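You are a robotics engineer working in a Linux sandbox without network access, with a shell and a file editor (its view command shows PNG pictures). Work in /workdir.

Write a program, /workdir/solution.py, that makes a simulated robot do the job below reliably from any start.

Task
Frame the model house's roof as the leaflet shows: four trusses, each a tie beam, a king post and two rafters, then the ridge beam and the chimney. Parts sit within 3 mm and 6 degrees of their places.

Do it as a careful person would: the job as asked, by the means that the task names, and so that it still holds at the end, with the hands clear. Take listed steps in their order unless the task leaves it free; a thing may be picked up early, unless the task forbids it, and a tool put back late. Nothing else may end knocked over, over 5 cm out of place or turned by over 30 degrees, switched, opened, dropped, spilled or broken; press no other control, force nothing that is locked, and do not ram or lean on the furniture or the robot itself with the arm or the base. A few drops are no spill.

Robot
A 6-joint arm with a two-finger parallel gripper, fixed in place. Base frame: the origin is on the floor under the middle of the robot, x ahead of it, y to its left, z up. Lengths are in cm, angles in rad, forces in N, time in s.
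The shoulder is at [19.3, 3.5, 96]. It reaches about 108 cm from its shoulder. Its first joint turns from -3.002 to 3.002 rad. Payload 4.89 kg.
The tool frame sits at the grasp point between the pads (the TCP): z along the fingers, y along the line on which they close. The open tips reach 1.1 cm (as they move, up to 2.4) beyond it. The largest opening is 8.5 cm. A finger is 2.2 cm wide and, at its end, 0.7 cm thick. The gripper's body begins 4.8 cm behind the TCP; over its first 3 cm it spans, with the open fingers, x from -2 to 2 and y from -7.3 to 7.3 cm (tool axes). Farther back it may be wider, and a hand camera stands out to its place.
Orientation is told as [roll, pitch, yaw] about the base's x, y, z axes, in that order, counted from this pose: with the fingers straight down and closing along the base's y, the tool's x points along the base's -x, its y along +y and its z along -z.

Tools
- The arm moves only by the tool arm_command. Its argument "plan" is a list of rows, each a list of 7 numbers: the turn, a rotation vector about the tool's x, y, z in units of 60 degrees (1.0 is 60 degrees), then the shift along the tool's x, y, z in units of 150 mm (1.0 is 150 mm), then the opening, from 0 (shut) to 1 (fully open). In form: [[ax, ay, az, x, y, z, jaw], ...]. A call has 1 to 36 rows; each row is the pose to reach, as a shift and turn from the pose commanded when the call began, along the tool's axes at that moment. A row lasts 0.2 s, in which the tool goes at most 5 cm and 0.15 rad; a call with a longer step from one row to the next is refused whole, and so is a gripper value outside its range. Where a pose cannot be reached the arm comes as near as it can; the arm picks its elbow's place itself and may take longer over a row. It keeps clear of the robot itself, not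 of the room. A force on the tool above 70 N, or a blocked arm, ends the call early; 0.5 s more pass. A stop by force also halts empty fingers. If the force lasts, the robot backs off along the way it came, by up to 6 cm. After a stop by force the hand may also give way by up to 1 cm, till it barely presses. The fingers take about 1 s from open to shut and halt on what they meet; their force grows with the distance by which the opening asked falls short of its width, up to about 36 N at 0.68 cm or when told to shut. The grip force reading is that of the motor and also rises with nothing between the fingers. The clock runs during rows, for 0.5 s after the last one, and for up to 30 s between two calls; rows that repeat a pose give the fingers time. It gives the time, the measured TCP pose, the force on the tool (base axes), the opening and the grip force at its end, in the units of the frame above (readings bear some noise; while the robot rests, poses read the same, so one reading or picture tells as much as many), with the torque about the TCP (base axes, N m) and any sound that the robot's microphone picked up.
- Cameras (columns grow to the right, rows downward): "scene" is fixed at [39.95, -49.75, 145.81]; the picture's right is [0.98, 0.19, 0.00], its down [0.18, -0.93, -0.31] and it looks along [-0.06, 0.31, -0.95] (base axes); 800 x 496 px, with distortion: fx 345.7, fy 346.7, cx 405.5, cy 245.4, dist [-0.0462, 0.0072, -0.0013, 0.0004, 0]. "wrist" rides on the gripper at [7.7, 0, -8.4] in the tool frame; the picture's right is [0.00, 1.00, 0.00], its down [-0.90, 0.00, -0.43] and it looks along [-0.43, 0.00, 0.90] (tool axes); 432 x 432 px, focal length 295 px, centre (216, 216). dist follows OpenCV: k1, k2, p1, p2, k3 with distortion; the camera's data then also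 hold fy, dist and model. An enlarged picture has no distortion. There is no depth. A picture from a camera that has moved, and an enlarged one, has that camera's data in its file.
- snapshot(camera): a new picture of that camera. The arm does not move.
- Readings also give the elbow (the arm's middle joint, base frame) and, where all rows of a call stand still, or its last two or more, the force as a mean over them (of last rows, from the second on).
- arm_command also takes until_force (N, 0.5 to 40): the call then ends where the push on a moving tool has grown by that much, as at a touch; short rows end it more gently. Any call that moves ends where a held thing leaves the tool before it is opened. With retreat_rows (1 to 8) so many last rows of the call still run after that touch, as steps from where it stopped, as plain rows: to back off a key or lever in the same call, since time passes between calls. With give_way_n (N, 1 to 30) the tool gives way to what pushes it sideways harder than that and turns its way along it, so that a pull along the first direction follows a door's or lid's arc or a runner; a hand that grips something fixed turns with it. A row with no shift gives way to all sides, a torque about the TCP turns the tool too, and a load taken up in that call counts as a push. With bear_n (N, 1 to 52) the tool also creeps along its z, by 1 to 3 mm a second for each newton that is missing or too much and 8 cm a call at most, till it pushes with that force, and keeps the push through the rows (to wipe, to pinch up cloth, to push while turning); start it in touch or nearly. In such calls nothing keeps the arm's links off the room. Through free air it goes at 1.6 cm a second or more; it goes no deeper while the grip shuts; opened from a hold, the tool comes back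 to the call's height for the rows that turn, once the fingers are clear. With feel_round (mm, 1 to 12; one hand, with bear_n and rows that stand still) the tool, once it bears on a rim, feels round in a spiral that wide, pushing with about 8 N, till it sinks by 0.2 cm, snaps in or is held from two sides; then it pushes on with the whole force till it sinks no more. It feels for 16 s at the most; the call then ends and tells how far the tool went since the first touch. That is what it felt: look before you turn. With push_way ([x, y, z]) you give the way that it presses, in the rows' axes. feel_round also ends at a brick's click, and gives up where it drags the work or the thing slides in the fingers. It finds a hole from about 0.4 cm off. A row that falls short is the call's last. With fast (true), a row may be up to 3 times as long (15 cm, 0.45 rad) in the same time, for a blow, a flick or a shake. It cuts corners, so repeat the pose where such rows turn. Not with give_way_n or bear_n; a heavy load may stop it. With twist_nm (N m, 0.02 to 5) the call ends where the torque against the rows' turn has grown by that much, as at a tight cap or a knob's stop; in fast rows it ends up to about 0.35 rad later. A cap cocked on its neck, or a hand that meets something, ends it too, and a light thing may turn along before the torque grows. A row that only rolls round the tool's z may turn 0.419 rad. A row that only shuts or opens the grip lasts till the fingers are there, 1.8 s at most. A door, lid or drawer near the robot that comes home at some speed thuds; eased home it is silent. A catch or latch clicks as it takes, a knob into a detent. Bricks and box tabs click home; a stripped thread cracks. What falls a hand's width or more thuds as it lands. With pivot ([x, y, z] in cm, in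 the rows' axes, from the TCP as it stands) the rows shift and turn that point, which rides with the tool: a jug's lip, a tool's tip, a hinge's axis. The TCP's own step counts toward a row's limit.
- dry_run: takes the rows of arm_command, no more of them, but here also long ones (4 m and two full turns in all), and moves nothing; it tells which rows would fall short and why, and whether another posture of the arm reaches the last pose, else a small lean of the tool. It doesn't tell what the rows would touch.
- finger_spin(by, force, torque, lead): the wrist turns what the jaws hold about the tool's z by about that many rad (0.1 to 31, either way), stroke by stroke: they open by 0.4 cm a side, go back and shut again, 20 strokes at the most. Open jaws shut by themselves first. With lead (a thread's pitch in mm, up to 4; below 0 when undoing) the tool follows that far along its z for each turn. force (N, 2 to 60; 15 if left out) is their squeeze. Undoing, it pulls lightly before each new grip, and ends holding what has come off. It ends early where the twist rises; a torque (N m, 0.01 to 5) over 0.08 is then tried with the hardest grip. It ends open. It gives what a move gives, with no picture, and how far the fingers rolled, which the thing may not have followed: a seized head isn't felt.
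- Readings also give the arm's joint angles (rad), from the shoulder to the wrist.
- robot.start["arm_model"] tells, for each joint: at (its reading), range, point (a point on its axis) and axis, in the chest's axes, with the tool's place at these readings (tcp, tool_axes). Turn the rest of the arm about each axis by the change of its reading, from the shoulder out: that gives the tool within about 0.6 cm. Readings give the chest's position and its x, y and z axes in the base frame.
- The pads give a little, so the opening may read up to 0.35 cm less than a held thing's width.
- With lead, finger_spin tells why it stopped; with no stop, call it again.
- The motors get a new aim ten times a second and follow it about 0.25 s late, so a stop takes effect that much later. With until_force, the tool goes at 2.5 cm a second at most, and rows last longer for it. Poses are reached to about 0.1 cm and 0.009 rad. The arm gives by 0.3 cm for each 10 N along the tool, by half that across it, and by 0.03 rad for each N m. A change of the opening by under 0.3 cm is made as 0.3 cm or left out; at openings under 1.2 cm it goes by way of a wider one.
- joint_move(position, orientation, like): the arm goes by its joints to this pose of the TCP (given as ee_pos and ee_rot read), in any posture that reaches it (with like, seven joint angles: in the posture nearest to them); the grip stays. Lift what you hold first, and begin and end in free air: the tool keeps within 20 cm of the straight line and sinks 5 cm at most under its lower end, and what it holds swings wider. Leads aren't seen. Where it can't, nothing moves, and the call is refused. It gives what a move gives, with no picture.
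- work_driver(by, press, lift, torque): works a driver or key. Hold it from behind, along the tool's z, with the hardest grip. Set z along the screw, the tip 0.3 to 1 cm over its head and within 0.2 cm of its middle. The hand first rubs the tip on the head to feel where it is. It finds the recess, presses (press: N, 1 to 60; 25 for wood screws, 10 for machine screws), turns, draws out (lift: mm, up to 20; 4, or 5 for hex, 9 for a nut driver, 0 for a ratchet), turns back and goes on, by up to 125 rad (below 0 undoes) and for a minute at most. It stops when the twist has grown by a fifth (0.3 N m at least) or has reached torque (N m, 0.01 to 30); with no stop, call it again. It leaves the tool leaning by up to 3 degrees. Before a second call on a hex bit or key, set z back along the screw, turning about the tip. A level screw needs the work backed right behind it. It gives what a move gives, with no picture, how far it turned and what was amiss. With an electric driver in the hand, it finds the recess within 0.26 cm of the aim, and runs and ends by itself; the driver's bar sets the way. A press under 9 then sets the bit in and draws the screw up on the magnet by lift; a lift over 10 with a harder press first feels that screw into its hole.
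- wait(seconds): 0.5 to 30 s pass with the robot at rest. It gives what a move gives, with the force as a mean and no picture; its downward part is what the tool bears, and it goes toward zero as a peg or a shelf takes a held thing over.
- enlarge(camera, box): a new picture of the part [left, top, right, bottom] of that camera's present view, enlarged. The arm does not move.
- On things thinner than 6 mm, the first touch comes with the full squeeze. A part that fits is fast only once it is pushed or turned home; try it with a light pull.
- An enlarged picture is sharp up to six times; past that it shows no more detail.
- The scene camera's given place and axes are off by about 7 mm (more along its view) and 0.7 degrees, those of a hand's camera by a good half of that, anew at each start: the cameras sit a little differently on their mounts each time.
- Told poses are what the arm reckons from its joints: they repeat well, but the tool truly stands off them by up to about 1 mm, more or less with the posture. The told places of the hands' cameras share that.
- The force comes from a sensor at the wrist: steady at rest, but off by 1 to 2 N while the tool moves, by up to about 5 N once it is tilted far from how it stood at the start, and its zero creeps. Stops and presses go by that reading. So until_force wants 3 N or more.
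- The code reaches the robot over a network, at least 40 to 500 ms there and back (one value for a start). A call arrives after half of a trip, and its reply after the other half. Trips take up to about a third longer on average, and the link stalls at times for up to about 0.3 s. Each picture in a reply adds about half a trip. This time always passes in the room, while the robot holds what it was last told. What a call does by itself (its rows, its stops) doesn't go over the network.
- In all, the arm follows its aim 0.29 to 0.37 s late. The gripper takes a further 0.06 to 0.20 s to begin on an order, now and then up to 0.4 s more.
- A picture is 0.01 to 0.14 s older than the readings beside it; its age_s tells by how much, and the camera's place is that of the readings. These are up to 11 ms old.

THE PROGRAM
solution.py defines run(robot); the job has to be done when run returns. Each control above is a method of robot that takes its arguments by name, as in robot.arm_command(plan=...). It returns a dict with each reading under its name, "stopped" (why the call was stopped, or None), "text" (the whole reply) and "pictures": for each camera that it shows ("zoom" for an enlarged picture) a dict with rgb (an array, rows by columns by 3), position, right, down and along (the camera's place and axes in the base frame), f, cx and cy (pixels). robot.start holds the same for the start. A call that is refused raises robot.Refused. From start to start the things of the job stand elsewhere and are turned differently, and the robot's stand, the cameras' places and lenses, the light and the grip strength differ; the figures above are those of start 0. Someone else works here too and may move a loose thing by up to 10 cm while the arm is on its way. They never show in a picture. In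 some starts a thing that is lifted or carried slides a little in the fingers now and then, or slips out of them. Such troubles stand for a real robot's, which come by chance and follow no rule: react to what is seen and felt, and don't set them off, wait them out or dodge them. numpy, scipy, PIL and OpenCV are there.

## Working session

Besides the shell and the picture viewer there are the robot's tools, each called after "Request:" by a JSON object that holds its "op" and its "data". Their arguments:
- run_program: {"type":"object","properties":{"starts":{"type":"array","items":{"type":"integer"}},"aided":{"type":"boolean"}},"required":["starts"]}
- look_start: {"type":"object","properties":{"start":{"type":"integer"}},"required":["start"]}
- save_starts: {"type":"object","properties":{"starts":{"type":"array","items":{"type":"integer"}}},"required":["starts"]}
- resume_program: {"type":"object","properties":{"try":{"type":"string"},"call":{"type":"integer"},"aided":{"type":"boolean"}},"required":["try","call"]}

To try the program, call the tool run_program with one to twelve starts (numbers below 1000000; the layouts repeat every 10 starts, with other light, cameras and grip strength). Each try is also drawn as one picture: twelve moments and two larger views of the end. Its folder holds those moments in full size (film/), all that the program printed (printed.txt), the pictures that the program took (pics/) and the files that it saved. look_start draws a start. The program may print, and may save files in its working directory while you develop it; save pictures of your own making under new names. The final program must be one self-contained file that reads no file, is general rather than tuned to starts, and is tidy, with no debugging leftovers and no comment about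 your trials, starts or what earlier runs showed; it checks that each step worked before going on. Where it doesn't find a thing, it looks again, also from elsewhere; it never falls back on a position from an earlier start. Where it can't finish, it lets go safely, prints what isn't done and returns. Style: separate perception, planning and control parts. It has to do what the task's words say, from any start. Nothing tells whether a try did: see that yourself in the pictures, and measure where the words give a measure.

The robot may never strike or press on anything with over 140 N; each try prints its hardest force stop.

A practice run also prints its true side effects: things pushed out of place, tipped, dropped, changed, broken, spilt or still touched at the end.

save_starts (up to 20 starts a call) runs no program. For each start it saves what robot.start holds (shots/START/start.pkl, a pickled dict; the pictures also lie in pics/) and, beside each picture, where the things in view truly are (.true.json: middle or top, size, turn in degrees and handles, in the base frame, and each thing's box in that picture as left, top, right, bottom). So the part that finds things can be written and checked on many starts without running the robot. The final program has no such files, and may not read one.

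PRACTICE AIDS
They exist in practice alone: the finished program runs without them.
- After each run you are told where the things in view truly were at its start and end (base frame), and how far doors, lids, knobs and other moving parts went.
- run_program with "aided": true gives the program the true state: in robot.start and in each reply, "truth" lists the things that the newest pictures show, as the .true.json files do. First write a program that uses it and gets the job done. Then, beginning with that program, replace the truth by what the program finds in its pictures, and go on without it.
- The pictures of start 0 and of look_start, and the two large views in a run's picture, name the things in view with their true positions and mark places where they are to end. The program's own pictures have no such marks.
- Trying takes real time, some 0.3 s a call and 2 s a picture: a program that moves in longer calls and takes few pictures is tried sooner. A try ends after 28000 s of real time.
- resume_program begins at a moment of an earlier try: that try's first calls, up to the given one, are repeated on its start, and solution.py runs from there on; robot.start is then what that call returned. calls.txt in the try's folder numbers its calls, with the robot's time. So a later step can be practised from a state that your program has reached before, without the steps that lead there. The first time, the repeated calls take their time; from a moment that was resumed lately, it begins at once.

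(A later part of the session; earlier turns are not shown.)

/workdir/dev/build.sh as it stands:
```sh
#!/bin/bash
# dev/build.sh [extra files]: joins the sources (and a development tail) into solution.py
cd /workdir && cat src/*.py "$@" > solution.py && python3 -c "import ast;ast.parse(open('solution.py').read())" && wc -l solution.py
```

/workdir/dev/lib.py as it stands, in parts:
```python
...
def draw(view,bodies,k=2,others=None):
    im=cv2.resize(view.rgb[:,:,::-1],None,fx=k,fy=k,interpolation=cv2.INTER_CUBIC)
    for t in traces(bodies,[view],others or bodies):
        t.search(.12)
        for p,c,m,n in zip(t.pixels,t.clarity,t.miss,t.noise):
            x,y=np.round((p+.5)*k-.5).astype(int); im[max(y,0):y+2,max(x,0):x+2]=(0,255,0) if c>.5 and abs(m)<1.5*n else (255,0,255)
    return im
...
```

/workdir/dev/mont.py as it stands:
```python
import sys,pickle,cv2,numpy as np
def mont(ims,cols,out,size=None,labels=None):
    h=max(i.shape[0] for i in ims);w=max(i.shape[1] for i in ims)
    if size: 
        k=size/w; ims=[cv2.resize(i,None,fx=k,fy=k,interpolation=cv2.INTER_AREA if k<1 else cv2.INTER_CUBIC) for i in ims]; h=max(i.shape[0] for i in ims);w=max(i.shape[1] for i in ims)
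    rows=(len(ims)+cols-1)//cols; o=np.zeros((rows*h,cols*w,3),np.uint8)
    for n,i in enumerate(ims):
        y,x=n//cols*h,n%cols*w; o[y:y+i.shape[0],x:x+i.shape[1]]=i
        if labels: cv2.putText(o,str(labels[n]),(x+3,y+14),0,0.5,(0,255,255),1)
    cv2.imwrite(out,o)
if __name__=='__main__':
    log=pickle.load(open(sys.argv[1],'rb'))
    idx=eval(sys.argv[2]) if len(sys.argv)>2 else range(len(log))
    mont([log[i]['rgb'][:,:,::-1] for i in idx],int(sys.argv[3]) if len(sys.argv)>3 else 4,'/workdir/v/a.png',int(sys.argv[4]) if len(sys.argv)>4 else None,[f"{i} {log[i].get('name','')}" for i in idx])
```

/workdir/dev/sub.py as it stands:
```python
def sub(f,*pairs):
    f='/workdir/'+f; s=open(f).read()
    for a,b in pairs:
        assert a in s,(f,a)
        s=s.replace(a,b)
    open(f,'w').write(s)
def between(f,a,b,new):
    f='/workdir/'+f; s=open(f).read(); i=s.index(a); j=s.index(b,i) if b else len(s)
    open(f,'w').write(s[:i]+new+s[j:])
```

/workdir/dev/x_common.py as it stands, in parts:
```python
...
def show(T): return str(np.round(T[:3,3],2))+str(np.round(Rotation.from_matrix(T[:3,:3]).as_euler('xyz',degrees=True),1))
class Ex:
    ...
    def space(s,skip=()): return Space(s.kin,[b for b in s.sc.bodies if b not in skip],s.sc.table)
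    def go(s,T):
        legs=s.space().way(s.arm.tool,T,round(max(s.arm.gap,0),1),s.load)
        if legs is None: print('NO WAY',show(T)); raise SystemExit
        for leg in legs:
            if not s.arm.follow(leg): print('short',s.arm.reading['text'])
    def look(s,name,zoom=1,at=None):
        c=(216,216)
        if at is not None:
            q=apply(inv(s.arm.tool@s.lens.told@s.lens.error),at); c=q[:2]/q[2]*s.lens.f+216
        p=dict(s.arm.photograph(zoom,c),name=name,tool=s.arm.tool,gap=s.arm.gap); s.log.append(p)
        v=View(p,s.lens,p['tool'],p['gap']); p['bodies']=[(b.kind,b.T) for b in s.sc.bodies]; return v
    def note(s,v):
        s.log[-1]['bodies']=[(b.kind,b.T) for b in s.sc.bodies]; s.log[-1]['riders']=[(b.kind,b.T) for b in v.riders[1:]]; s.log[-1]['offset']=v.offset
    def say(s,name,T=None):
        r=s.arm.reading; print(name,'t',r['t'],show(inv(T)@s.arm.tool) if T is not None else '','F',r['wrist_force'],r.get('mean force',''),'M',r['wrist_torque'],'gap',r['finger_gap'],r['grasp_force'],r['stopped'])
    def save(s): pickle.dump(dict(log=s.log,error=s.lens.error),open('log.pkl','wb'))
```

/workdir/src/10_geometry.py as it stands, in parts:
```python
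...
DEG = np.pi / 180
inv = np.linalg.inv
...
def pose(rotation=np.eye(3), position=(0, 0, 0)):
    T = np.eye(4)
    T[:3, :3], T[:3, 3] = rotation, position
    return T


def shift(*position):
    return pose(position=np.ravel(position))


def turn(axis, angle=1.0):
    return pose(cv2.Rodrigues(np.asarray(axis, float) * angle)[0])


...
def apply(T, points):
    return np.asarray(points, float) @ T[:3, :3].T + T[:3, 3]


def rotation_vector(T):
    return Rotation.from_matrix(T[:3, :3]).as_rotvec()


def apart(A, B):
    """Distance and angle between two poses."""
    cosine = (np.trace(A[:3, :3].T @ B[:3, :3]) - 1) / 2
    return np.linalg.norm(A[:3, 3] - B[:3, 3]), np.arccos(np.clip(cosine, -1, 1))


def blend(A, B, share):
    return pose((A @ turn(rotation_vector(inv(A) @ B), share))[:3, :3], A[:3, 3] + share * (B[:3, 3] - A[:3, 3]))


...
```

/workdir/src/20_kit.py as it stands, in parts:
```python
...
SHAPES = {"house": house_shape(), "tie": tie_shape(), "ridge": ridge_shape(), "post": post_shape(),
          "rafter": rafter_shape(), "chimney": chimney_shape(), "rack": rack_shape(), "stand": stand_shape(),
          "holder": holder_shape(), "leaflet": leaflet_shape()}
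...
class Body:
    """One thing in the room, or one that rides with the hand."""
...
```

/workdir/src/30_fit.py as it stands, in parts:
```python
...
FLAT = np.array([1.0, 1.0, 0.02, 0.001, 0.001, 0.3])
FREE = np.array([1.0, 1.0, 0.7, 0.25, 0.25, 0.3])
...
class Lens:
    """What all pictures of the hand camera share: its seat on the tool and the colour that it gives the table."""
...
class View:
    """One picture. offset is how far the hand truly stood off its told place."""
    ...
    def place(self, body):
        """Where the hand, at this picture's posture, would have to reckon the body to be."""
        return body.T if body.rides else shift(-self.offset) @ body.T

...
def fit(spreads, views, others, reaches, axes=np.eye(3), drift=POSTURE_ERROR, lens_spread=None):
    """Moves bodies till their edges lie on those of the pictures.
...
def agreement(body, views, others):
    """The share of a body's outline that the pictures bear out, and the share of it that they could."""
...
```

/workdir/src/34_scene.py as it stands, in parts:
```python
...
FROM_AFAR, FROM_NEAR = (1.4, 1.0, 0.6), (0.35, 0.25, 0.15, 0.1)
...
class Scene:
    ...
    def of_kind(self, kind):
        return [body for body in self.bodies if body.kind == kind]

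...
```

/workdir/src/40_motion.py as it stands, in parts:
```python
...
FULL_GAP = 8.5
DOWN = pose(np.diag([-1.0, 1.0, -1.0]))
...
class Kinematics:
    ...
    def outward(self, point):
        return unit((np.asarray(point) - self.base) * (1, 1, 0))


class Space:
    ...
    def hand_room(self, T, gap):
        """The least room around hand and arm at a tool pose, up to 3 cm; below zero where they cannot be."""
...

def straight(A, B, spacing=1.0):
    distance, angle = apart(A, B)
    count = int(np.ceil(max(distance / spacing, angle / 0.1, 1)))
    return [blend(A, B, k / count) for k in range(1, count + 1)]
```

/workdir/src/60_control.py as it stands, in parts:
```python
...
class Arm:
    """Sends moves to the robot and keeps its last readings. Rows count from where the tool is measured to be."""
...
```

Request:
{"op": "run_program", "data": {"starts": [12]}}

```text
start 12: the program ran to its end; ended at 115 s after 85 calls; force stops 2, the hardest at 80 N; side effects: none; picture: runs/013_start12/film.png
truly, at the start (base frame, cm): model house middle [46.4, 45.7, 77.8], turned 46.0 degrees; rafter middle [12.6, 59.6, 75.3], turned -141.0 degrees; rafter middle [42.9, 67.0, 74.7], turned -125.0 degrees; rafter middle [26.0, 51.2, 74.7], turned 74.0 degrees; rafter middle [34.4, 68.9, 74.7], turned 62.0 degrees; rafter middle [2.8, 62.8, 74.7], turned 142.0 degrees; rafter middle [10.8, 72.1, 77.2], turned -45.0 degrees; rafter middle [14.1, 75.5, 77.2], turned -45.0 degrees; rafter middle [20.2, 85.1, 75.0], turned 41.0 degrees; tie beam middle [53.4, 32.9, 74.7], turned 45.0 degrees; king post middle [59.6, 5.8, 79.5], turned -49.0 degrees; tie beam middle [69.1, 49.5, 74.7], turned 119.0 degrees; king post middle [63.1, 8.9, 79.5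], turned -49.0 degrees; tie beam middle [56.6, 28.6, 74.7], turned -132.0 degrees; king post middle [66.7, 12.0, 79.5], turned -49.0 degrees; tie beam middle [58.7, 17.9, 74.7], turned 43.0 degrees
truly, at the end (base frame, cm): model house middle [46.4, 45.7, 77.8], turned 46.0 degrees; rafter middle [12.6, 59.6, 75.3], turned -141.0 degrees; rafter middle [42.9, 67.0, 74.7], turned -125.0 degrees; rafter middle [26.0, 51.2, 74.7], turned 74.0 degrees; rafter middle [34.4, 68.9, 74.7], turned 62.0 degrees; rafter middle [2.8, 62.8, 74.7], turned 142.0 degrees; rafter middle [10.8, 72.1, 77.2], turned -45.0 degrees; rafter middle [14.1, 75.5, 77.2], turned -45.0 degrees; rafter middle [20.2, 85.1, 75.0], turned 41.0 degrees; tie beam middle [53.4, 32.9, 74.7], turned 45.0 degrees; tie beam middle [69.1, 49.5, 74.7], turned 119.0 degrees; tie beam middle [56.6, 28.6, 74.7], turned -132.0 degrees; tie beam middle [54.1, 40.8, 79.9], turned 46.0 degrees; ridge beam middle [36.5, 29.7, 74.8], turned -38.0 degrees; model chimney middle [30.5, 84.2, 80.5], turned -18.0 degrees; rafter trestle middle [22.3, 63.9, 76.4], turned 135.0 degrees
.9]
hover t 60.3 [ 0.02 -0.   -0.04][ 0.2 -0.2 -0.1] F [-1.0, 0.1, -0.6]  M [0.01, -0.13, 0.0] gap 3.99 0.1 None
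refit [ 0.01 -0.01 -0.  ][-0. -0. -0.]
pre t 62.7 [ 0.04 -0.03 -2.03][-0.1  0.3  0.4] F [-1.3, -0.2, 2.0]  M [0.04, -0.09, 0.03] gap 3.99 0.4 None
settled t 68.3 [ 0.01  0.03 -2.03][-0.   0.1  0.3] F [0.9, -0.3, 5.7] [0.94, -0.12, 5.46] M [0.12, 0.12, -0.01] gap 3.99 0.1 None
down t 69.5 [ 0.01  0.02 -2.01][-0.2  0.1  0.3] F [-0.9, 0.0, 0.9]  M [-0.01, -0.13, -0.01] gap 3.99 0.1 stopped in row 2: the force on the tool changed by as much as was asked; the commanded pose now lies on the row's line, as far along as the tool got
settled t 76.7 [-0.25 -0.28 -1.53][-3.4 -0.6 -0.2] F [-0.5, -1.0, 3.5]  M [0.2, 0.01, -0.04] gap 4.03 0.1 stopped in row 5: the force on the tool passed its limit at 77 N (the readings are from after the stop); the commanded pose is now the measured one
shut t 78.7 [-0.32 -0.27 -1.61][-2.1 -0.6 -0.2] F [-1.2, -0.8, -0.4] [-1.01, -0.7, 0.6] M [0.11, -0.17, -0.01] gap 0.0 20.9 None
load [-1.15  0.14  3.48][-177.9    0.5    0.3]
lift t 80.5  F [-0.3, 0.0, -0.9]  M [0.01, -0.02, -0.01] gap 0.0 20.8 None
load [-1.07  0.15  3.48][-177.9    0.6    0.3] house [-0.    0.02  0.01][-0.  0. -0.] [ 0.015 -0.011 -0.033] (np.float64(0.0770940249829661), np.float64(0.6865302228435385)) (np.float64(0.8917902563974783), np.float64(0.5395360675690489))
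settled t 92.6 [-0.    0.07 -3.17][-0.2  0.1  0.3] F [-0.5, 0.6, -0.1] [-0.74, 0.57, -0.01] M [-0.09, -0.08, 0.0] gap 0.0 20.6 None
load [-0.96  0.15  3.47][-177.9    1.     0.3] house [-0.02  0.01  0.  ][-0.  0. -0.] [ 0.018  0.004 -0.029] (np.float64(0.05285570302251952), np.float64(0.6954071821657056)) (np.float64(0.9095657737125303), np.float64(0.5293185505503925))
settled t 98.5 [-0.03  0.06 -3.08][-0.1  0.3 -0.1] F [-0.5, -0.5, -0.4] [-0.58, -0.79, -0.44] M [0.08, -0.08, 0.0] gap 0.0 20.5 None
h2.4 t 105.5 [-0.05  0.08 -2.42][-0.2 -0.3 -0.1] F [-0.8, 0.2, 0.3]  M [-0.05, -0.11, 0.0] gap 0.0 20.8 None
h1.2 t 107.5 [ 0.01  0.1  -1.09][ 0.1  0.3 -0.1] F [-0.8, -0.4, 0.0]  M [0.06, -0.12, 0.0] gap 0.0 20.7 None
h0.3 t 109.2 [-0.   -0.08 -0.34][-0.2 -0.4 -0.1] F [-1.2, 0.2, 0.5]  M [-0.02, -0.19, 0.01] gap 0.0 21.0 None
h-0.3 t 110.8 [-0.02  0.    0.26][0.1 0.3 0.4] F [-1.1, -0.5, 0.4]  M [0.06, -0.16, 0.0] gap 0.0 20.7 None
open t 113.1 [-0.02  0.    0.25][0.1 0.2 0.4] F [-1.3, -0.4, 0.4] [-1.22, -0.45, 0.24] M [0.06, -0.2, -0.01] gap 3.0 0.0 None
placed [-0.03  8.95  5.52][  1.9   0.  179.9]
```

```bash
cd /workdir; head -30 runs/013_start12/printed.txt; cat > dev/rv.py <<'E'
exec(open('/workdir/dev/lib.py').read())
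d=pickle.load(open(glob.glob(f'/workdir/runs/{sys.argv[1]}_*/log.pkl')[0],'rb')); log=d['log']; ims=[];lab=[]
for i in eval(sys.argv[2]) if len(sys.argv)>2 else range(len(log)):
    p=log[i]; lens=Lens(p,p['tool']); lens.error=d['error']; v=View(p,lens,p['tool'],p['gap']); v.offset=p.get('offset',v.offset)
    B=[Body(k,T) for k,T in p['bodies']]; R=[Body(k,T,rides=True) for k,T in p.get('riders',[]) if k in SHAPES]; v.riders+=R
    ims.append(draw(v,B+R,float(sys.argv[4]) if len(sys.argv)>4 else 1.3,B) if len(sys.argv)<6 else p['rgb'][:,:,::-1]); lab.append(f"{i} {p['name']}")
mont(ims,int(sys.argv[3]) if len(sys.argv)>3 else 3,'/workdir/v/a.png',None,lab)
E
python3 dev/rv.py 013 "(0,1,2,4,6,7,8,9,10)"
```

```text
hover t 2.9 [ 0.02 -0.02 -0.03][-0.   0.1 -0. ] F [-0.9, 0.5, 0.0]  M [-0.08, -0.13, 0.02] gap 4.07 0.0 None
refit [ 0.01  0.01 -0.  ][ 0. -0.  0.]
pre t 5.3 [-0.02  0.   -1.97][-0.   0.2  0. ] F [-0.4, 0.3, -0.7]  M [-0.05, -0.07, 0.0] gap 4.07 0.0 None
settled t 10.9 [ 0.    0.02 -1.98][-0.   0.2  0. ] F [-1.0, 0.1, 0.0] [-1.13, 0.0, 0.15] M [-0.01, -0.14, 0.0] gap 4.07 0.1 None
down t 12.7 [-0.04 -0.03  0.01][ 0.1 -0.3  0. ] F [-1.6, 0.7, -0.1]  M [-0.09, -0.23, 0.01] gap 4.07 0.0 None
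settled t 18.3 [ 0.07  0.04 -0.01][-0.1  0.1  0. ] F [-0.7, -0.2, -0.9] [-0.61, -0.32, -0.62] M [0.02, -0.1, 0.0] gap 4.07 0.0 None
shut t 20.3 [ 0.07  0.04 -0.01][-0.1  0.1  0. ] F [-0.4, -0.1, -0.4] [-0.57, -0.29, -0.52] M [0.01, -0.06, 0.0] gap 1.41 29.0 None
load [-1.57 -0.04  1.86][-179.9   -0.1   -0. ]
lift t 22.1  F [-0.7, -0.9, -1.6]  M [0.12, -0.11, 0.0] gap 1.41 28.6 None
load [-1.61 -0.01  1.9 ][-179.9   -0.1    0. ] house [0.01 0.02 0.  ][ 0. -0. -0.] [ 0.006 -0.015 -0.029] (np.float64(0.7907650406824446), np.float64(1.0500424779102195)) (np.float64(0.8844652080238348), np.float64(0.5047685369246506))
settled t 34.2 [ 0.02 -0.02 -3.06][ 0.1  0.3 -0.4] F [-0.8, -0.5, 0.3] [-0.84, -0.38, 0.18] M [0.07, -0.12, -0.01] gap 1.41 28.8 None
load [-1.6  -0.01  1.92][-179.9   -0.2    0. ] house [ 0.01 -0.01  0.  ][ 0.  0. -0.] [-0.013 -0.002 -0.009] (np.float64(0.8006719631601203), np.float64(1.050794465996437)) (np.float64(0.8913824817714336), np.float64(0.5050907779515144))
settled t 40.1 [-0.    0.02 -3.13][-0.4  0.1 -0. ] F [-1.1, -0.1, -0.8] [-0.88, 0.1, -0.58] M [0.03, -0.18, -0.01] gap 1.41 28.7 None
h2.4 t 47.1 [ 0.   -0.03 -2.4 ][ 0.   0.2 -0.1] F [-0.8, 0.3, 0.4]  M [0.02, -0.07, 0.06] gap 1.41 28.5 None
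h1.2 t 48.9 [-0.02  0.03 -1.23][ 0.3 -0.3  0.4] F [-1.6, 0.3, 0.4]  M [0.06, -0.17, 0.08] gap 1.41 28.9 None
h0.3 t 50.8 [ 0.01 -0.01 -0.23][ 0.   0.2 -0.1] F [-1.2, 0.6, -0.1]  M [-0.02, -0.15, -0.03] gap 1.41 29.0 None
h-0.3 t 52.4 [-0.   -0.02 -0.01][ 0.   0.2 -0.1] F [-1.4, 0.2, 0.6]  M [-0.04, -0.22, 0.0] gap 1.41 28.9 stopped in row 2: the force on the tool changed by as much as was asked; the commanded pose now lies on the row's line, as far along as the tool got
open t 54.5 [-0.02 -0.03 -0.01][ 0.   0.2 -0.1] F [-1.2, -0.1, 0.5] [-1.33, 0.02, 0.53] M [0.01, -0.19, 0.0] gap 3.0 0.1 None
placed [-0.   -8.99  5.74][  -1.1   -0.4 -179.9]
hover t 60.3 [ 0.02 -0.   -0.04][ 0.2 -0.2 -0.1] F [-1.0, 0.1, -0.6]  M [0.01, -0.13, 0.0] gap 3.99 0.1 None
refit [ 0.01 -0.01 -0.  ][-0. -0. -0.]
pre t 62.7 [ 0.04 -0.03 -2.03][-0.1  0.3  0.4] F [-1.3, -0.2, 2.0]  M [0.04, -0.09, 0.03] gap 3.99 0.4 None
settled t 68.3 [ 0.01  0.03 -2.03][-0.   0.1  0.3] F [0.9, -0.3, 5.7] [0.94, -0.12, 5.46] M [0.12, 0.12, -0.01] gap 3.99 0.1 None
down t 69.5 [ 0.01  0.02 -2.01][-0.2  0.1  0.3] F [-0.9, 0.0, 0.9]  M [-0.01, -0.13, -0.01] gap 3.99 0.1 stopped in row 2: the force on the tool changed by as much as was asked; the commanded pose now lies on the row's line, as far along as the tool got
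settled t 76.7 [-0.25 -0.28 -1.53][-3.4 -0.6 -0.2] F [-0.5, -1.0, 3.5]  M [0.2, 0.01, -0.04] gap 4.03 0.1 stopped in row 5: the force on the tool passed its limit at 77 N (the readings are from after the stop); the commanded pose is now the measured one
shut t 78.7 [-0.32 -0.27 -1.61][-2.1 -0.6 -0.2] F [-1.2, -0.8, -0.4] [-1.01, -0.7, 0.6] M [0.11, -0.17, -0.01] gap 0.0 20.9 None
load [-1.15  0.14  3.48][-177.9    0.5    0.3]
lift t 80.5  F [-0.3, 0.0, -0.9]  M [0.01, -0.02, -0.01] gap 0.0 20.8 None
load [-1.07  0.15  3.48][-177.9    0.6    0.3] house [-0.    0.02  0.01][-0.  0. -0.] [ 0.015 -0.011 -0.033] (np.float64(0.0770940249829661), np.float64(0.6865302228435385)) (np.float64(0.8917902563974783), np.float64(0.5395360675690489))
settled t 92.6 [-0.    0.07 -3.17][-0.2  0.1  0.3] F [-0.5, 0.6, -0.1] [-0.74, 0.57, -0.01] M [-0.09, -0.08, 0.0] gap 0.0 20.6 None
```

View /workdir/v/a.png

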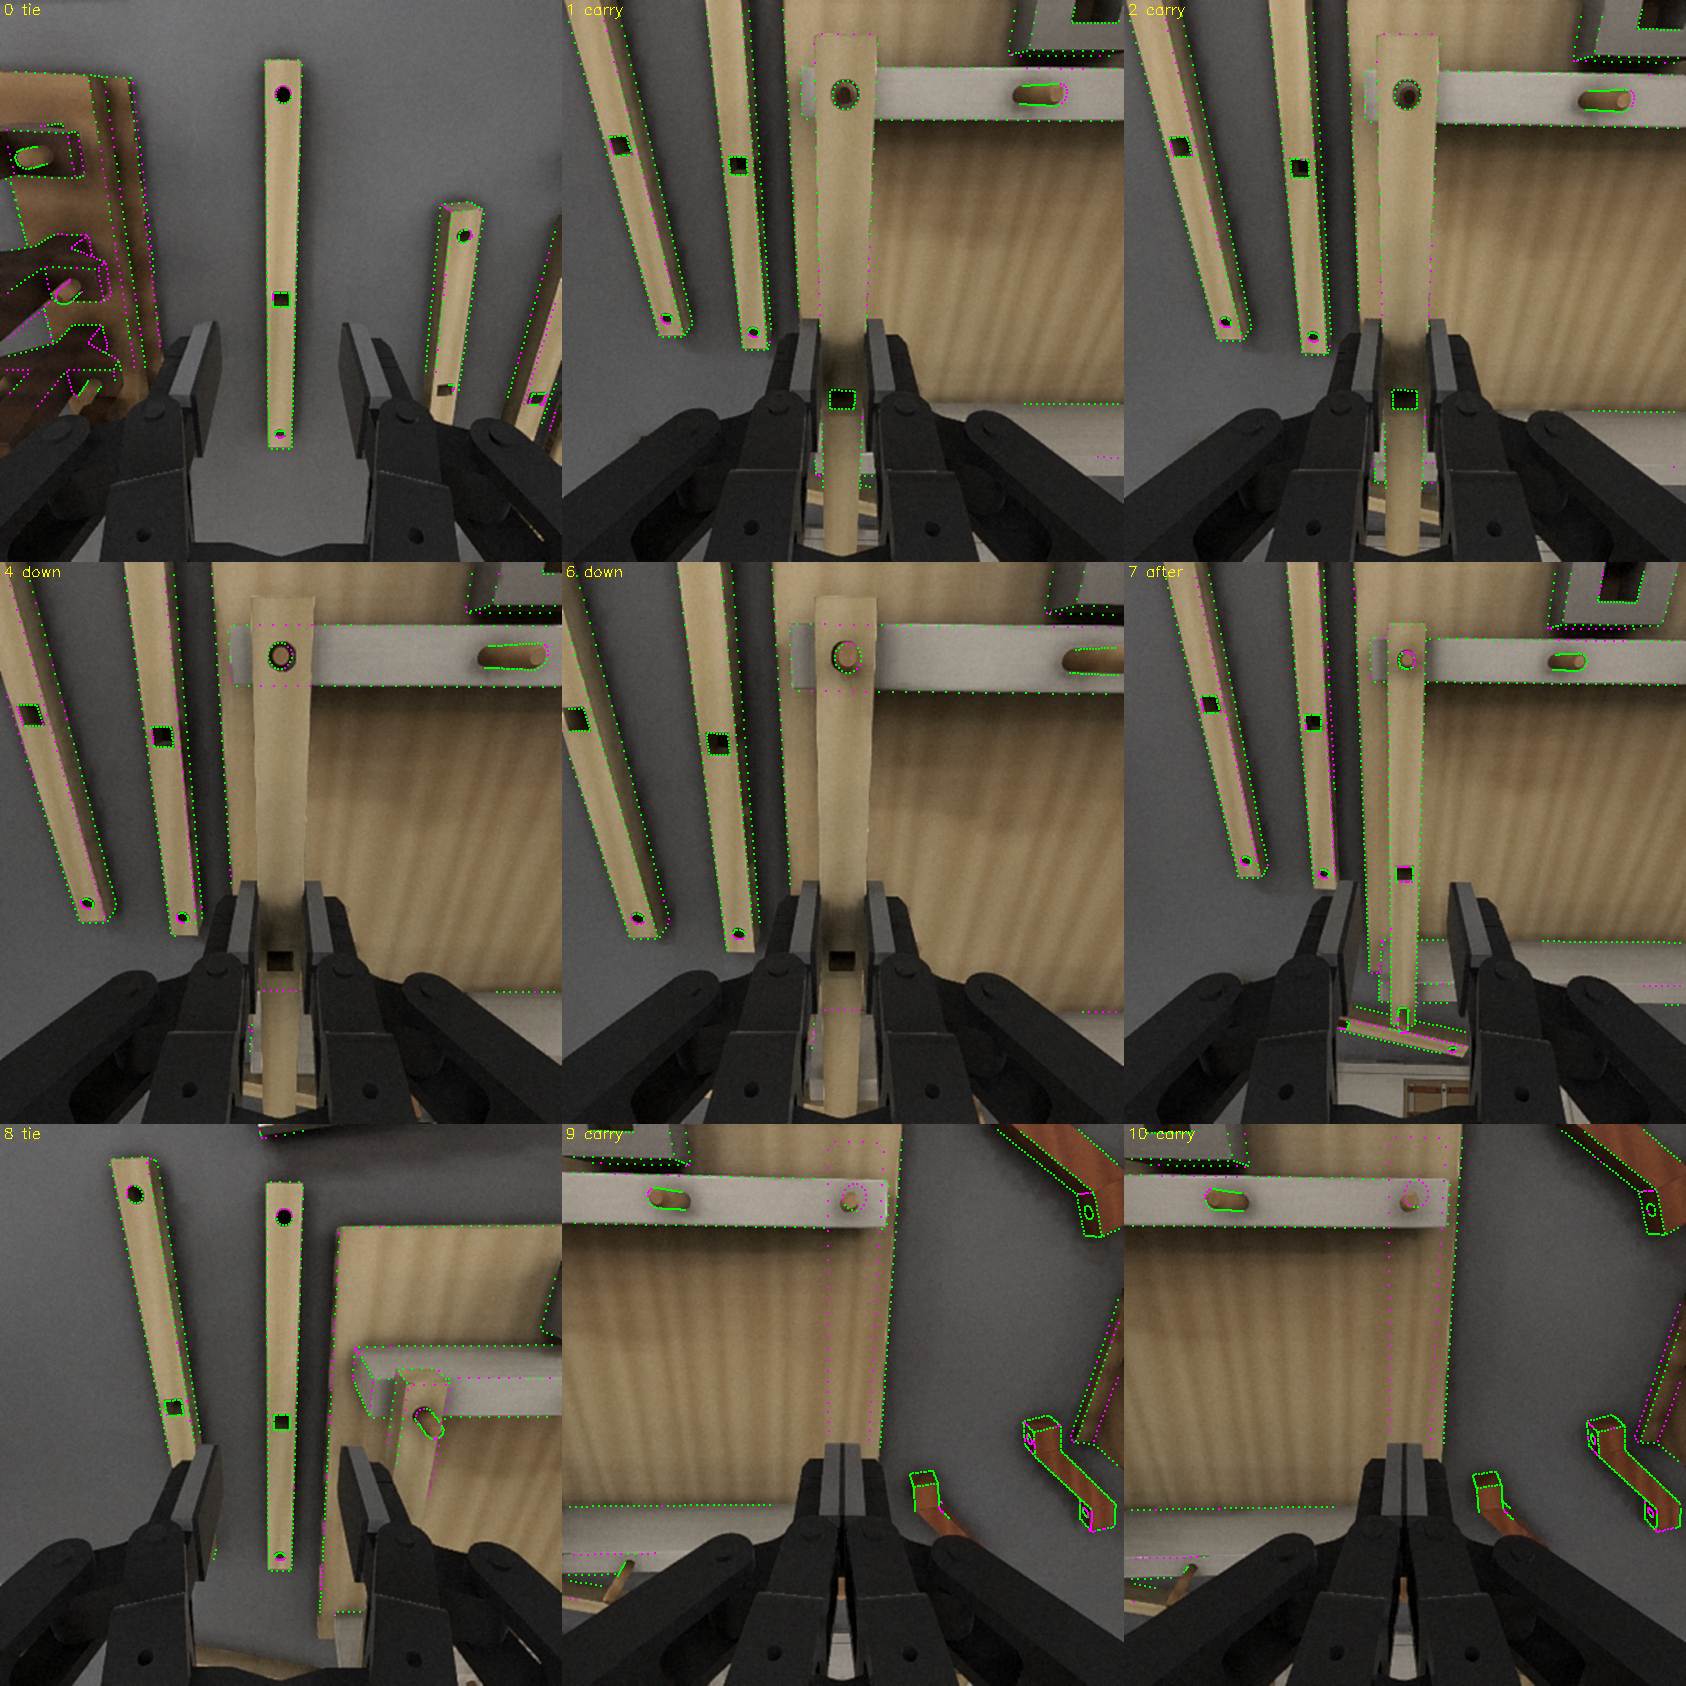

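```bash
cd /workdir; cat > dev/x2.py <<'E'
def run(robot):
    arm=Arm(robot); out=[]
    T0=arm.tool; C=T0.copy()
    def cmd(D,rows=1,**k):
        nonlocal C
        plan=[[*(rotation_vector(B)/(60*DEG)).tolist(),*(B[:3,3]/15).tolist(),1.0] for B in [blend(np.eye(4),D,min(1,(i+1))) for i in range(rows)]]
        arm.reading=robot.arm_command(plan=plan,**k); C=C@D
        E=inv(C)@arm.tool; c=inv(T0)@C
        out.append(f"cmd {np.r_[c[:3,3],rotation_vector(c)*1000].round(2)} err {np.r_[E[:3,3],rotation_vector(E)*1000].round(2)} q {arm.reading['joint angles']} t {arm.reading['t']}")
    for s in (1,)*8+(-1,)*10: cmd(turn(Z,s*.002))
    out.append('')
    for s in (1,)*6+(-1,)*8: cmd(shift(s*.04,0,0))
    out.append('')
    for s in (1,)*6+(-1,)*6: cmd(shift(0,0,s*.5))
    out.append('')
    for s in (1,)*4+(-1,)*4: cmd(shift(0,0,s*.5),6)
    out.append('')
    for s in (1,-1,1,-1): cmd(turn(Z,s*.05),2)
    open('out.txt','w').write('\n'.join(out))
E
dev/build.sh dev/x_common.py dev/x2.py
```

```text
1195 solution.py
```

Request:
{"op": "run_program", "data": {"starts": [12]}}

```text
start 12: the program ran to its end; ended at 65 s after 56 calls; force stops 0; side effects: none; picture: runs/014_start12/film.png
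truly, at the start (base frame, cm): model house middle [46.4, 45.7, 77.8], turned 46.0 degrees; rafter middle [12.6, 59.6, 75.3], turned -141.0 degrees; rafter middle [42.9, 67.0, 74.7], turned -125.0 degrees; rafter middle [26.0, 51.2, 74.7], turned 74.0 degrees; rafter middle [34.4, 68.9, 74.7], turned 62.0 degrees; rafter middle [2.8, 62.8, 74.7], turned 142.0 degrees; rafter middle [10.8, 72.1, 77.2], turned -45.0 degrees; rafter middle [14.1, 75.5, 77.2], turned -45.0 degrees; rafter middle [20.2, 85.1, 75.0], turned 41.0 degrees; tie beam middle [53.4, 32.9, 74.7], turned 45.0 degrees; king post middle [59.6, 5.8, 79.5], turned -49.0 degrees; tie beam middle [69.1, 49.5, 74.7], turned 119.0 degrees; king post middle [63.1, 8.9, 79.5], turned -49.0 degrees; tie beam middle [56.6, 28.6, 74.7], turned -132.0 degrees; king post middle [66.7, 12.0, 79.5], turned -49.0 degrees; tie beam middle [58.7, 17.9, 74.7], turned 43.0 degrees
truly, at the end (base frame, cm): model house middle [46.4, 45.7, 77.8], turned 46.0 degrees; rafter middle [12.6, 59.6, 75.3], turned -141.0 degrees; rafter middle [42.9, 67.0, 74.7], turned -125.0 degrees; rafter middle [26.0, 51.2, 74.7], turned 74.0 degrees; rafter middle [34.4, 68.9, 74.7], turned 62.0 degrees; rafter middle [2.8, 62.8, 74.7], turned 142.0 degrees; rafter middle [10.8, 72.1, 77.2], turned -45.0 degrees; rafter middle [14.1, 75.5, 77.2], turned -45.0 degrees; rafter middle [20.2, 85.1, 75.0], turned 41.0 degrees; tie beam middle [53.4, 32.9, 74.7], turned 45.0 degrees; king post middle [59.6, 5.8, 79.5], turned -49.0 degrees; tie beam middle [69.1, 49.5, 74.7], turned 119.0 degrees; king post middle [63.1, 8.9, 79.5], turned -49.0 degrees; tie beam middle [56.6, 28.6, 74.7], turned -132.0 degrees; king post middle [66.7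, 12.0, 79.5], turned -49.0 degrees; tie beam middle [58.7, 17.9, 74.7], turned 43.0 degrees
```

```bash
cd /workdir; cat runs/014_start12/out.txt | sed 's/  */ /g'
```

```text
cmd [0. 0. 0. 0. 0. 2.] err [ 0. 0. 0. 0. 0. -2.] q [0.255, 0.195, 0.0, 1.497, 1.693, 1.571, 0.253] t 0.9
cmd [0. 0. 0. 0. 0. 4.] err [ 0. 0. 0. 0. 0. -4.] q [0.255, 0.195, 0.0, 1.497, 1.693, 1.571, 0.253] t 1.9
cmd [0. 0. 0. 0. 0. 6.] err [0. 0. 0. 0. 0. 3.] q [0.255, 0.195, 0.0, 1.497, 1.693, 1.571, 0.262] t 2.9
cmd [0. 0. 0. 0. 0. 8.] err [0. 0. 0. 0. 0. 1.] q [0.255, 0.195, 0.0, 1.497, 1.693, 1.571, 0.262] t 3.9
cmd [ 0. 0. 0. 0. 0. 10.] err [ 0. 0. 0. 0. 0. -1.] q [0.255, 0.195, 0.0, 1.497, 1.693, 1.571, 0.262] t 4.9
cmd [ 0. 0. 0. 0. 0. 12.] err [ 0. 0. 0. 0. 0. -3.] q [0.255, 0.195, 0.0, 1.497, 1.693, 1.571, 0.262] t 5.9
cmd [ 0. 0. 0. 0. 0. 14.] err [ 0. 0. 0. 0. 0. -5.] q [0.255, 0.195, 0.0, 1.497, 1.693, 1.571, 0.262] t 6.9
cmd [ 0. 0. 0. 0. 0. 16.] err [0. 0. 0. 0. 0. 1.] q [0.255, 0.195, 0.0, 1.497, 1.693, 1.571, 0.271] t 7.9
cmd [ 0. 0. 0. 0. 0. 14.] err [0. 0. 0. 0. 0. 3.] q [0.255, 0.195, 0.0, 1.497, 1.693, 1.571, 0.271] t 8.9
cmd [ 0. 0. 0. 0. 0. 12.] err [ 0. 0. 0. 0. 0. -3.] q [0.255, 0.195, 0.0, 1.497, 1.693, 1.571, 0.264] t 9.9
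cmd [ 0. 0. 0. 0. 0. 10.] err [-0. 0. 0. 0. 0. -1.] q [0.255, 0.195, 0.0, 1.497, 1.693, 1.571, 0.262] t 10.9
cmd [0. 0. 0. 0. 0. 8.] err [0. 0. 0. 0. 0. 1.] q [0.255, 0.195, 0.0, 1.497, 1.693, 1.571, 0.262] t 11.9
cmd [0. 0. 0. 0. 0. 6.] err [0. 0. 0. 0. 0. 3.] q [0.255, 0.195, 0.0, 1.497, 1.693, 1.571, 0.262] t 12.9
cmd [0. 0. 0. 0. 0. 4.] err [ 0.01 -0. 0. 0. 0. 5. ] q [0.255, 0.195, 0.0, 1.497, 1.693, 1.571, 0.262] t 13.9
cmd [0. 0. 0. 0. 0. 2.] err [ 0.01 -0. 0. 0. 0. -2. ] q [0.255, 0.195, 0.0, 1.497, 1.693, 1.571, 0.253] t 14.9
cmd [0. 0. 0. 0. 0. 0.] err [ 0.01 0. 0. 0. 0. -0. ] q [0.255, 0.195, 0.0, 1.497, 1.693, 1.571, 0.253] t 15.9
cmd [ 0. 0. 0. 0. 0. -2.] err [0.01 0. 0. 0. 0. 2. ] q [0.255, 0.195, 0.0, 1.497, 1.693, 1.571, 0.253] t 16.9
cmd [ 0. 0. 0. 0. 0. -4.] err [0.01 0. 0. 0. 0. 4. ] q [0.255, 0.195, 0.0, 1.497, 1.693, 1.571, 0.253] t 17.9

cmd [ 0.04 -0. 0. 0. 0. -4. ] err [-0.03 0. 0. 0. 0. 4. ] q [0.255, 0.195, 0.0, 1.497, 1.693, 1.571, 0.253] t 18.9
cmd [ 0.08 -0. 0. 0. 0. -4. ] err [ 0.03 -0.05 0. 0. 0. 4. ] q [0.253, 0.194, 0.0, 1.501, 1.695, 1.571, 0.253] t 19.9
cmd [ 0.12 -0. 0. 0. 0. -4. ] err [-0.01 -0.05 -0.01 0. 0. 4. ] q [0.253, 0.194, 0.0, 1.501, 1.695, 1.571, 0.253] t 20.9
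cmd [ 0.16 -0. 0. 0. 0. -4. ] err [-0.05 -0.05 -0.01 0. 0. 4. ] q [0.253, 0.194, 0.0, 1.501, 1.695, 1.571, 0.253] t 21.9
cmd [ 0.2 -0. 0. 0. 0. -4. ] err [ 0.03 0. -0.02 0. 0. 4. ] q [0.255, 0.192, 0.0, 1.503, 1.695, 1.571, 0.255] t 22.9
cmd [ 0.24 -0. 0. 0. 0. -4. ] err [-0.01 0. -0.03 0. 0. 4. ] q [0.255, 0.192, 0.0, 1.503, 1.695, 1.571, 0.255] t 23.9
cmd [ 0.2 -0. 0. 0. 0. -4. ] err [ 0.03 0. -0.03 0. 0. 4. ] q [0.255, 0.192, 0.0, 1.503, 1.695, 1.571, 0.255] t 24.9
cmd [ 0.16 -0. 0. 0. 0. -4. ] err [ 0.07 0. -0.02 0. 0. 4. ] q [0.255, 0.192, 0.0, 1.503, 1.695, 1.571, 0.255] t 25.9
cmd [ 0.12 -0. 0. 0. 0. -4. ] err [-0.02 -0.05 0.01 0. 0. 4. ] q [0.253, 0.194, 0.0, 1.501, 1.695, 1.571, 0.253] t 26.9
cmd [ 0.08 -0. 0. 0. 0. -4. ] err [ 0.03 -0.05 0. 0. 0. 4. ] q [0.253, 0.194, 0.0, 1.501, 1.695, 1.571, 0.253] t 27.9
cmd [ 0.04 -0. 0. 0. 0. -4. ] err [-0.03 0.02 0.01 0. 0. 4. ] q [0.255, 0.195, 0.0, 1.497, 1.693, 1.571, 0.255] t 28.9
cmd [ 0. 0. 0. 0. 0. -4.] err [0.01 0.02 0.01 0. 0. 4. ] q [0.255, 0.195, 0.0, 1.497, 1.693, 1.571, 0.255] t 29.9
cmd [-0.04 0. 0. 0. 0. -4. ] err [0.05 0.02 0.01 0. 0. 4. ] q [0.255, 0.195, 0.0, 1.497, 1.693, 1.571, 0.255] t 30.9
cmd [-0.08 0. 0. 0. 0. -4. ] err [0.03 0.04 0.01 0. 0. 4. ] q [0.255, 0.199, 0.0, 1.494, 1.693, 1.571, 0.255] t 31.9

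cmd [-0.08 0. 0.5 0. 0. -4. ] err [-0. 0.04 0.01 0. 0. 4. ] q [0.255, 0.199, 0.0, 1.506, 1.707, 1.571, 0.255] t 32.9
cmd [-0.08 0. 1. 0. 0. -4. ] err [-0. 0.04 -0.07 0. 0. 4. ] q [0.255, 0.201, 0.0, 1.515, 1.717, 1.571, 0.255] t 33.9
cmd [-0.08 0. 1.5 0. 0. -4. ] err [-0.01 -0.04 -0.03 0. 0. 4. ] q [0.253, 0.202, 0.0, 1.527, 1.73, 1.571, 0.253] t 34.9
cmd [-0.08 0. 2. 0. 0. -4. ] err [-0.03 -0.05 -0.03 0. 0. 4. ] q [0.253, 0.204, 0.0, 1.538, 1.744, 1.571, 0.253] t 35.9
cmd [-0.08 0. 2.5 0. 0. -4. ] err [-0.03 -0.05 0.01 0. 0. 4. ] q [0.253, 0.208, 0.0, 1.548, 1.756, 1.571, 0.253] t 36.9
cmd [-0.08 0. 3. 0. 0. -4. ] err [-0.01 -0.04 0.01 0. 0. 4. ] q [0.253, 0.209, 0.0, 1.559, 1.768, 1.571, 0.253] t 37.9
cmd [-0.08 0. 2.5 0. 0. -4. ] err [-0.02 -0.03 -0.04 0. 0. 4. ] q [0.253, 0.206, 0.0, 1.548, 1.756, 1.571, 0.253] t 38.9
cmd [-0.08 0. 2. 0. 0. -4. ] err [-0.04 -0.03 -0.04 0. 0. 4. ] q [0.253, 0.204, 0.0, 1.538, 1.744, 1.571, 0.253] t 39.9
cmd [-0.08 0. 1.5 0. 0. -4. ] err [-0.02 -0.06 -0.01 0. 0. 4. ] q [0.253, 0.202, 0.0, 1.527, 1.731, 1.571, 0.253] t 40.9
cmd [-0.08 0. 1. 0. 0. -4. ] err [-0.03 -0.03 -0.04 0. -2. 4. ] q [0.253, 0.201, 0.0, 1.517, 1.717, 1.571, 0.253] t 41.9
cmd [-0.08 0. 0.5 0. 0. -4. ] err [-0.02 -0.03 -0.02 0. 0. 4. ] q [0.253, 0.199, 0.0, 1.506, 1.705, 1.571, 0.253] t 42.9
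cmd [-0.08 0. 0. 0. 0. -4. ] err [-0.01 -0.03 -0.05 0. 0. 4. ] q [0.253, 0.197, 0.0, 1.494, 1.693, 1.571, 0.253] t 43.9

cmd [-0.08 0. 0.5 0. 0. -4. ] err [-0.03 -0.01 -0.04 0. 0. 4. ] q [0.253, 0.199, 0.0, 1.506, 1.705, 1.571, 0.253] t 45.9
cmd [-0.08 0. 1. 0. 0. -4. ] err [ 0.01 -0.04 -0.02 0. 0. 4. ] q [0.253, 0.201, 0.0, 1.517, 1.717, 1.571, 0.253] t 47.8
cmd [-0.08 0. 1.5 0. 0. -4. ] err [-0.01 -0.05 0. 0. 0. 4. ] q [0.253, 0.202, 0.0, 1.527, 1.731, 1.571, 0.253] t 49.8
cmd [-0.08 0. 2. 0. 0. -4. ] err [-0.01 -0.01 0.01 0. 0. 4. ] q [0.253, 0.204, 0.0, 1.539, 1.744, 1.571, 0.253] t 51.8
cmd [-0.08 0. 1.5 0. 0. -4. ] err [-0.01 -0.01 -0.03 0. 0. 4. ] q [0.253, 0.202, 0.0, 1.527, 1.73, 1.571, 0.253] t 53.8
cmd [-0.08 0. 1. 0. 0. -4. ] err [-0.01 -0.02 -0.03 0. 0. 4. ] q [0.253, 0.201, 0.0, 1.517, 1.717, 1.571, 0.253] t 55.8
cmd [-0.08 0. 0.5 0. 0. -4. ] err [-0.03 -0.01 0.01 0. 0. 4. ] q [0.253, 0.199, 0.0, 1.506, 1.707, 1.571, 0.253] t 57.8
cmd [-0.08 0. 0. 0. 0. -4. ] err [-0.01 -0.01 -0.02 0. 0. 4. ] q [0.253, 0.197, 0.0, 1.494, 1.693, 1.571, 0.253] t 59.8

cmd [-0.08 0. 0. 0. 0. 46. ] err [-0.01 -0.01 -0.02 0. 0. 3. ] q [0.253, 0.197, 0.0, 1.494, 1.693, 1.571, 0.302] t 61.0
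cmd [-0.08 0. 0. 0. 0. -4. ] err [-0.01 -0. -0.02 0. 0. 2. ] q [0.253, 0.197, 0.0, 1.494, 1.693, 1.571, 0.251] t 62.2
cmd [-0.08 0. 0. 0. 0. 46. ] err [-0.01 0. -0.02 0. 0. -1. ] q [0.253, 0.197, 0.0, 1.494, 1.693, 1.571, 0.298] t 63.4
cmd [-0.08 0. 0. 0. 0. -4. ] err [-0.01 -0. -0.02 0. 0. 1. ] q [0.253, 0.197, 0.0, 1.494, 1.693, 1.571, 0.25] t 64.6
```

```bash
cd /workdir; cat > src/60_control.py <<'E'


# ======================================================================================================
# Control
# ======================================================================================================

MAX_ROWS, ROW_SHIFT, ROW_TURN = 36, 4.4, 0.13


class Arm:
    """Sends moves to the robot, and keeps its last readings and the aim from which the next rows count."""

    def __init__(self, robot):
        self.robot, self.reading = robot, robot.start
        self.aim, self.opening = self.tool, min(self.gap, FULL_GAP)

    @property
    def tool(self):
        turned = Rotation.from_euler("xyz", self.reading["ee_rot"]).as_matrix()
        return pose(turned, self.reading["ee_pos"]) @ DOWN

    @property
    def gap(self):
        return self.reading["finger_gap"]

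    def send(self, poses, **options):
        """One call; tells whether the tool got to the last of the poses."""
        back = inv(self.aim)
        plan = [[*(rotation_vector(back @ T) / (60 * DEG)).tolist(), *((back @ T)[:3, 3] / 15).tolist(),
                 float(self.opening / FULL_GAP)] for T in poses]
        self.reading = self.robot.arm_command(plan=plan, **options)
        distance, angle = apart(self.tool, poses[-1])
        arrived = not self.reading["stopped"] and distance < 0.6 and angle < 0.04
        self.aim = poses[-1] if arrived else self.tool
        return arrived

    def follow(self, poses, pace=1.0):
        """Goes through free air along closely spaced poses, easing in and out; tells whether it got to the last."""
        poses = [self.aim, *poses]
        effort = np.cumsum([0] + [max(np.divide(apart(A, B), (ROW_SHIFT, ROW_TURN))) / pace + 1e-9
                                  for A, B in zip(poses[:-1], poses[1:])])
        calls = int(np.ceil(effort[-1] / (MAX_ROWS - 3)))
        for call in range(calls):
            length = effort[-1] / calls
            rows = np.arange(int(np.ceil(length)) + 2) + 0.5
            speed = np.minimum(1, np.minimum(rows, len(rows) - rows) / 2)
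            marks = np.interp(length * (call + np.cumsum(speed) / speed.sum()), effort, np.arange(len(poses)))
            if not self.send([blend(poses[int(k)], poses[min(int(k) + 1, len(poses) - 1)], k % 1) for k in marks]):
                return False
        self.aim = blend(self.aim, self.tool, 0.3)
        return True

    def feel(self, T, force=4.0, step=0.4):
        """Goes straight to T in short rows until something resists; tells whether it got there."""
        poses = straight(self.aim, T, step, 0.03)
        return all(self.send(poses[k:k + MAX_ROWS], until_force=force) for k in range(0, len(poses), MAX_ROWS))

    def grip(self, opening):
        self.opening = opening
        self.send([self.aim] * 3)

    def photograph(self, zoom=1.0, centre=(216, 216)):
        if zoom <= 1:
            return self.robot.snapshot(camera="wrist")["pictures"]["wrist"]
        half = 216 / zoom
        u, v = np.clip(centre, half, 432 - half).tolist()
        return self.robot.enlarge(camera="wrist", box=[u - half, v - half, u + half, v + half])["pictures"]["zoom"]
E
python3 - <<'E'
exec(open('/workdir/dev/sub.py').read())
sub('src/40_motion.py',("def straight(A, B, spacing=1.0):","def straight(A, B, spacing=1.0, turning=0.1):"),("angle / 0.1, 1)))","angle / turning, 1)))"))
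E
cat >> dev/x_common.py <<'E'
    def pick(s,b,G,gap,spread=FLAT):
        arm=s.arm; sp=s.space([b]); print('room',b.kind,sp.hand_room(shift(0,0,.2)@b.T@G,gap))
        arm.opening=gap; s.go(b.T@G@shift(0,0,-7))
        v=s.look(b.kind); T0=b.T; fit({b:spread},[v],s.sc.bodies,(.45,)+FROM_NEAR,drift=0); s.note(v); print('refit',show(inv(T0)@b.T))
        T=b.T@G; arm.feel(T); s.say('down',T); arm.grip(0); s.say('shut',T)
        s.sc.bodies.remove(b); s.load=Body(b.kind,inv(arm.tool)@b.T); print('load',show(s.load.T))
        arm.feel(shift(0,0,3)@arm.aim,8); s.say('lift')
    def sight(s,targets,zoom=1,at=None,sp=(.1,.03,.05,.003,.01,.003)):
        arm=s.arm; v=s.look('carry',zoom,at); r=Body(s.load.kind,arm.tool@s.load.T,rides=True); v.riders.append(r); T0={b:b.T for b in targets}
        fit({r:np.array(sp),**{b:np.array(x) for b,x in targets.items()}},[v],s.sc.bodies,FROM_NEAR,axes=arm.tool[:3,:3]); s.note(v)
        s.load.T=inv(arm.tool)@r.T; print('load',show(s.load.T),np.round(agreement(r,[v],s.sc.bodies),2),v.offset,[show(inv(T0[b])@b.T) for b in targets]); return v
    def probe(s,goal,h0,h1,offs,force=4):
        arm=s.arm; T=goal@inv(s.load.T)
        for o in offs:
            D=shift(goal[:3,:3]@np.r_[o,0]); arm.feel(shift(0,0,h0)@D@T,8); e0=(inv(goal)@arm.tool@s.load.T)[:3,3]
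            ok=arm.feel(shift(0,0,h1)@D@T,force,.12); r=arm.reading
            print('off',o,'was',e0.round(2),'->',show(inv(goal)@arm.tool@s.load.T),ok,r['wrist_force'],r['wrist_torque'])
            arm.feel(shift(0,0,h0)@D@T,15)
    def put(s,goal,gap):
        arm=s.arm; T=goal@inv(s.load.T); arm.feel(shift(0,0,(arm.tool-T)[2,3])@T,8)
        arm.feel(shift(0,0,-.3)@T,5,.15); s.say('seated',T); arm.grip(gap); arm.feel(arm.aim@shift(0,0,-6),6)
        b=Body(s.load.kind,goal); s.sc.bodies.append(b); s.load=None
        v=s.look('after'); fit({b:FREE*.2},[v],s.sc.bodies,FROM_NEAR,drift=0); s.note(v); print('placed',show(inv(goal)@b.T)); return b
E
cat > dev/x1.py <<'E'
def run(robot):
    e=Ex(robot,12); arm,sc=e.arm,e.sc; HS=(.03,.03,.02,.001,.001,.002)
    try:
        tie=min(sc.of_kind('tie'),key=lambda b:np.linalg.norm(b.middle-(56.6,28.6,74.7)))
        if tie.T[:3,0]@e.kin.outward(tie.middle)>0: tie.T=tie.T@turn(Z,np.pi)
        e.pick(tie,shift(1.5,0,1.85)@turn(X,np.pi),3)
        G=shift(0,-3,5.7)@turn(Z,np.pi)
        e.go(shift(0,0,3.4)@sc.house.T@G@inv(e.load.T)); v=e.sight({sc.house:HS}); goal=v.place(sc.house)@G
        e.look('z',3,apply(sc.house.T,(-9.2,0,7)))
        e.probe(goal,3.0,1.9,[(0,.1),(0,-.15),(0,.2),(0,-.27),(.15,0),(-.2,0)]); v=e.sight({sc.house:HS}); goal=v.place(sc.house)@G
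        tie=e.put(goal,3)
        post=min(sc.of_kind('post'),key=lambda b:np.linalg.norm(b.middle-(63.1,8.9,79.5)))
        G=shift(0,0,6.5+2.4)@turn(Z,np.pi/2)@turn(X,np.pi)
        if (post.T@G)[:3,0]@e.kin.outward(post.middle)>0: post.T=post.T@turn(Z,np.pi)
        e.pick(post,G,3)
        e.look('tenon',4,apply(arm.tool@e.load.T,(0,0,1.5)))
        G=shift(0,0,-.5)
        e.go(shift(0,0,3.5)@tie.T@G@inv(e.load.T)); arm.feel(shift(0,0,1.7)@tie.T@G@inv(e.load.T))
        v=e.sight({sc.house:HS,tie:(.05,.05,.02,.002,.002,.002)}); goal=v.place(tie)@G
        e.look('tenon',4,apply(arm.tool@e.load.T,(0,0,0)))
        e.probe(goal,1.6,.5,[(0,0),(0,.06),(0,-.1),(0,.15),(0,-.2),(.06,0),(-.1,0),(.15,0),(-.2,0)]); v=e.sight({sc.house:HS,tie:(.05,.05,.02,.002,.002,.002)}); goal=v.place(tie)@G
        e.put(goal,3)
    finally: e.save()
E
dev/build.sh dev/x_common.py dev/x1.py
```

```text
1209 solution.py
```

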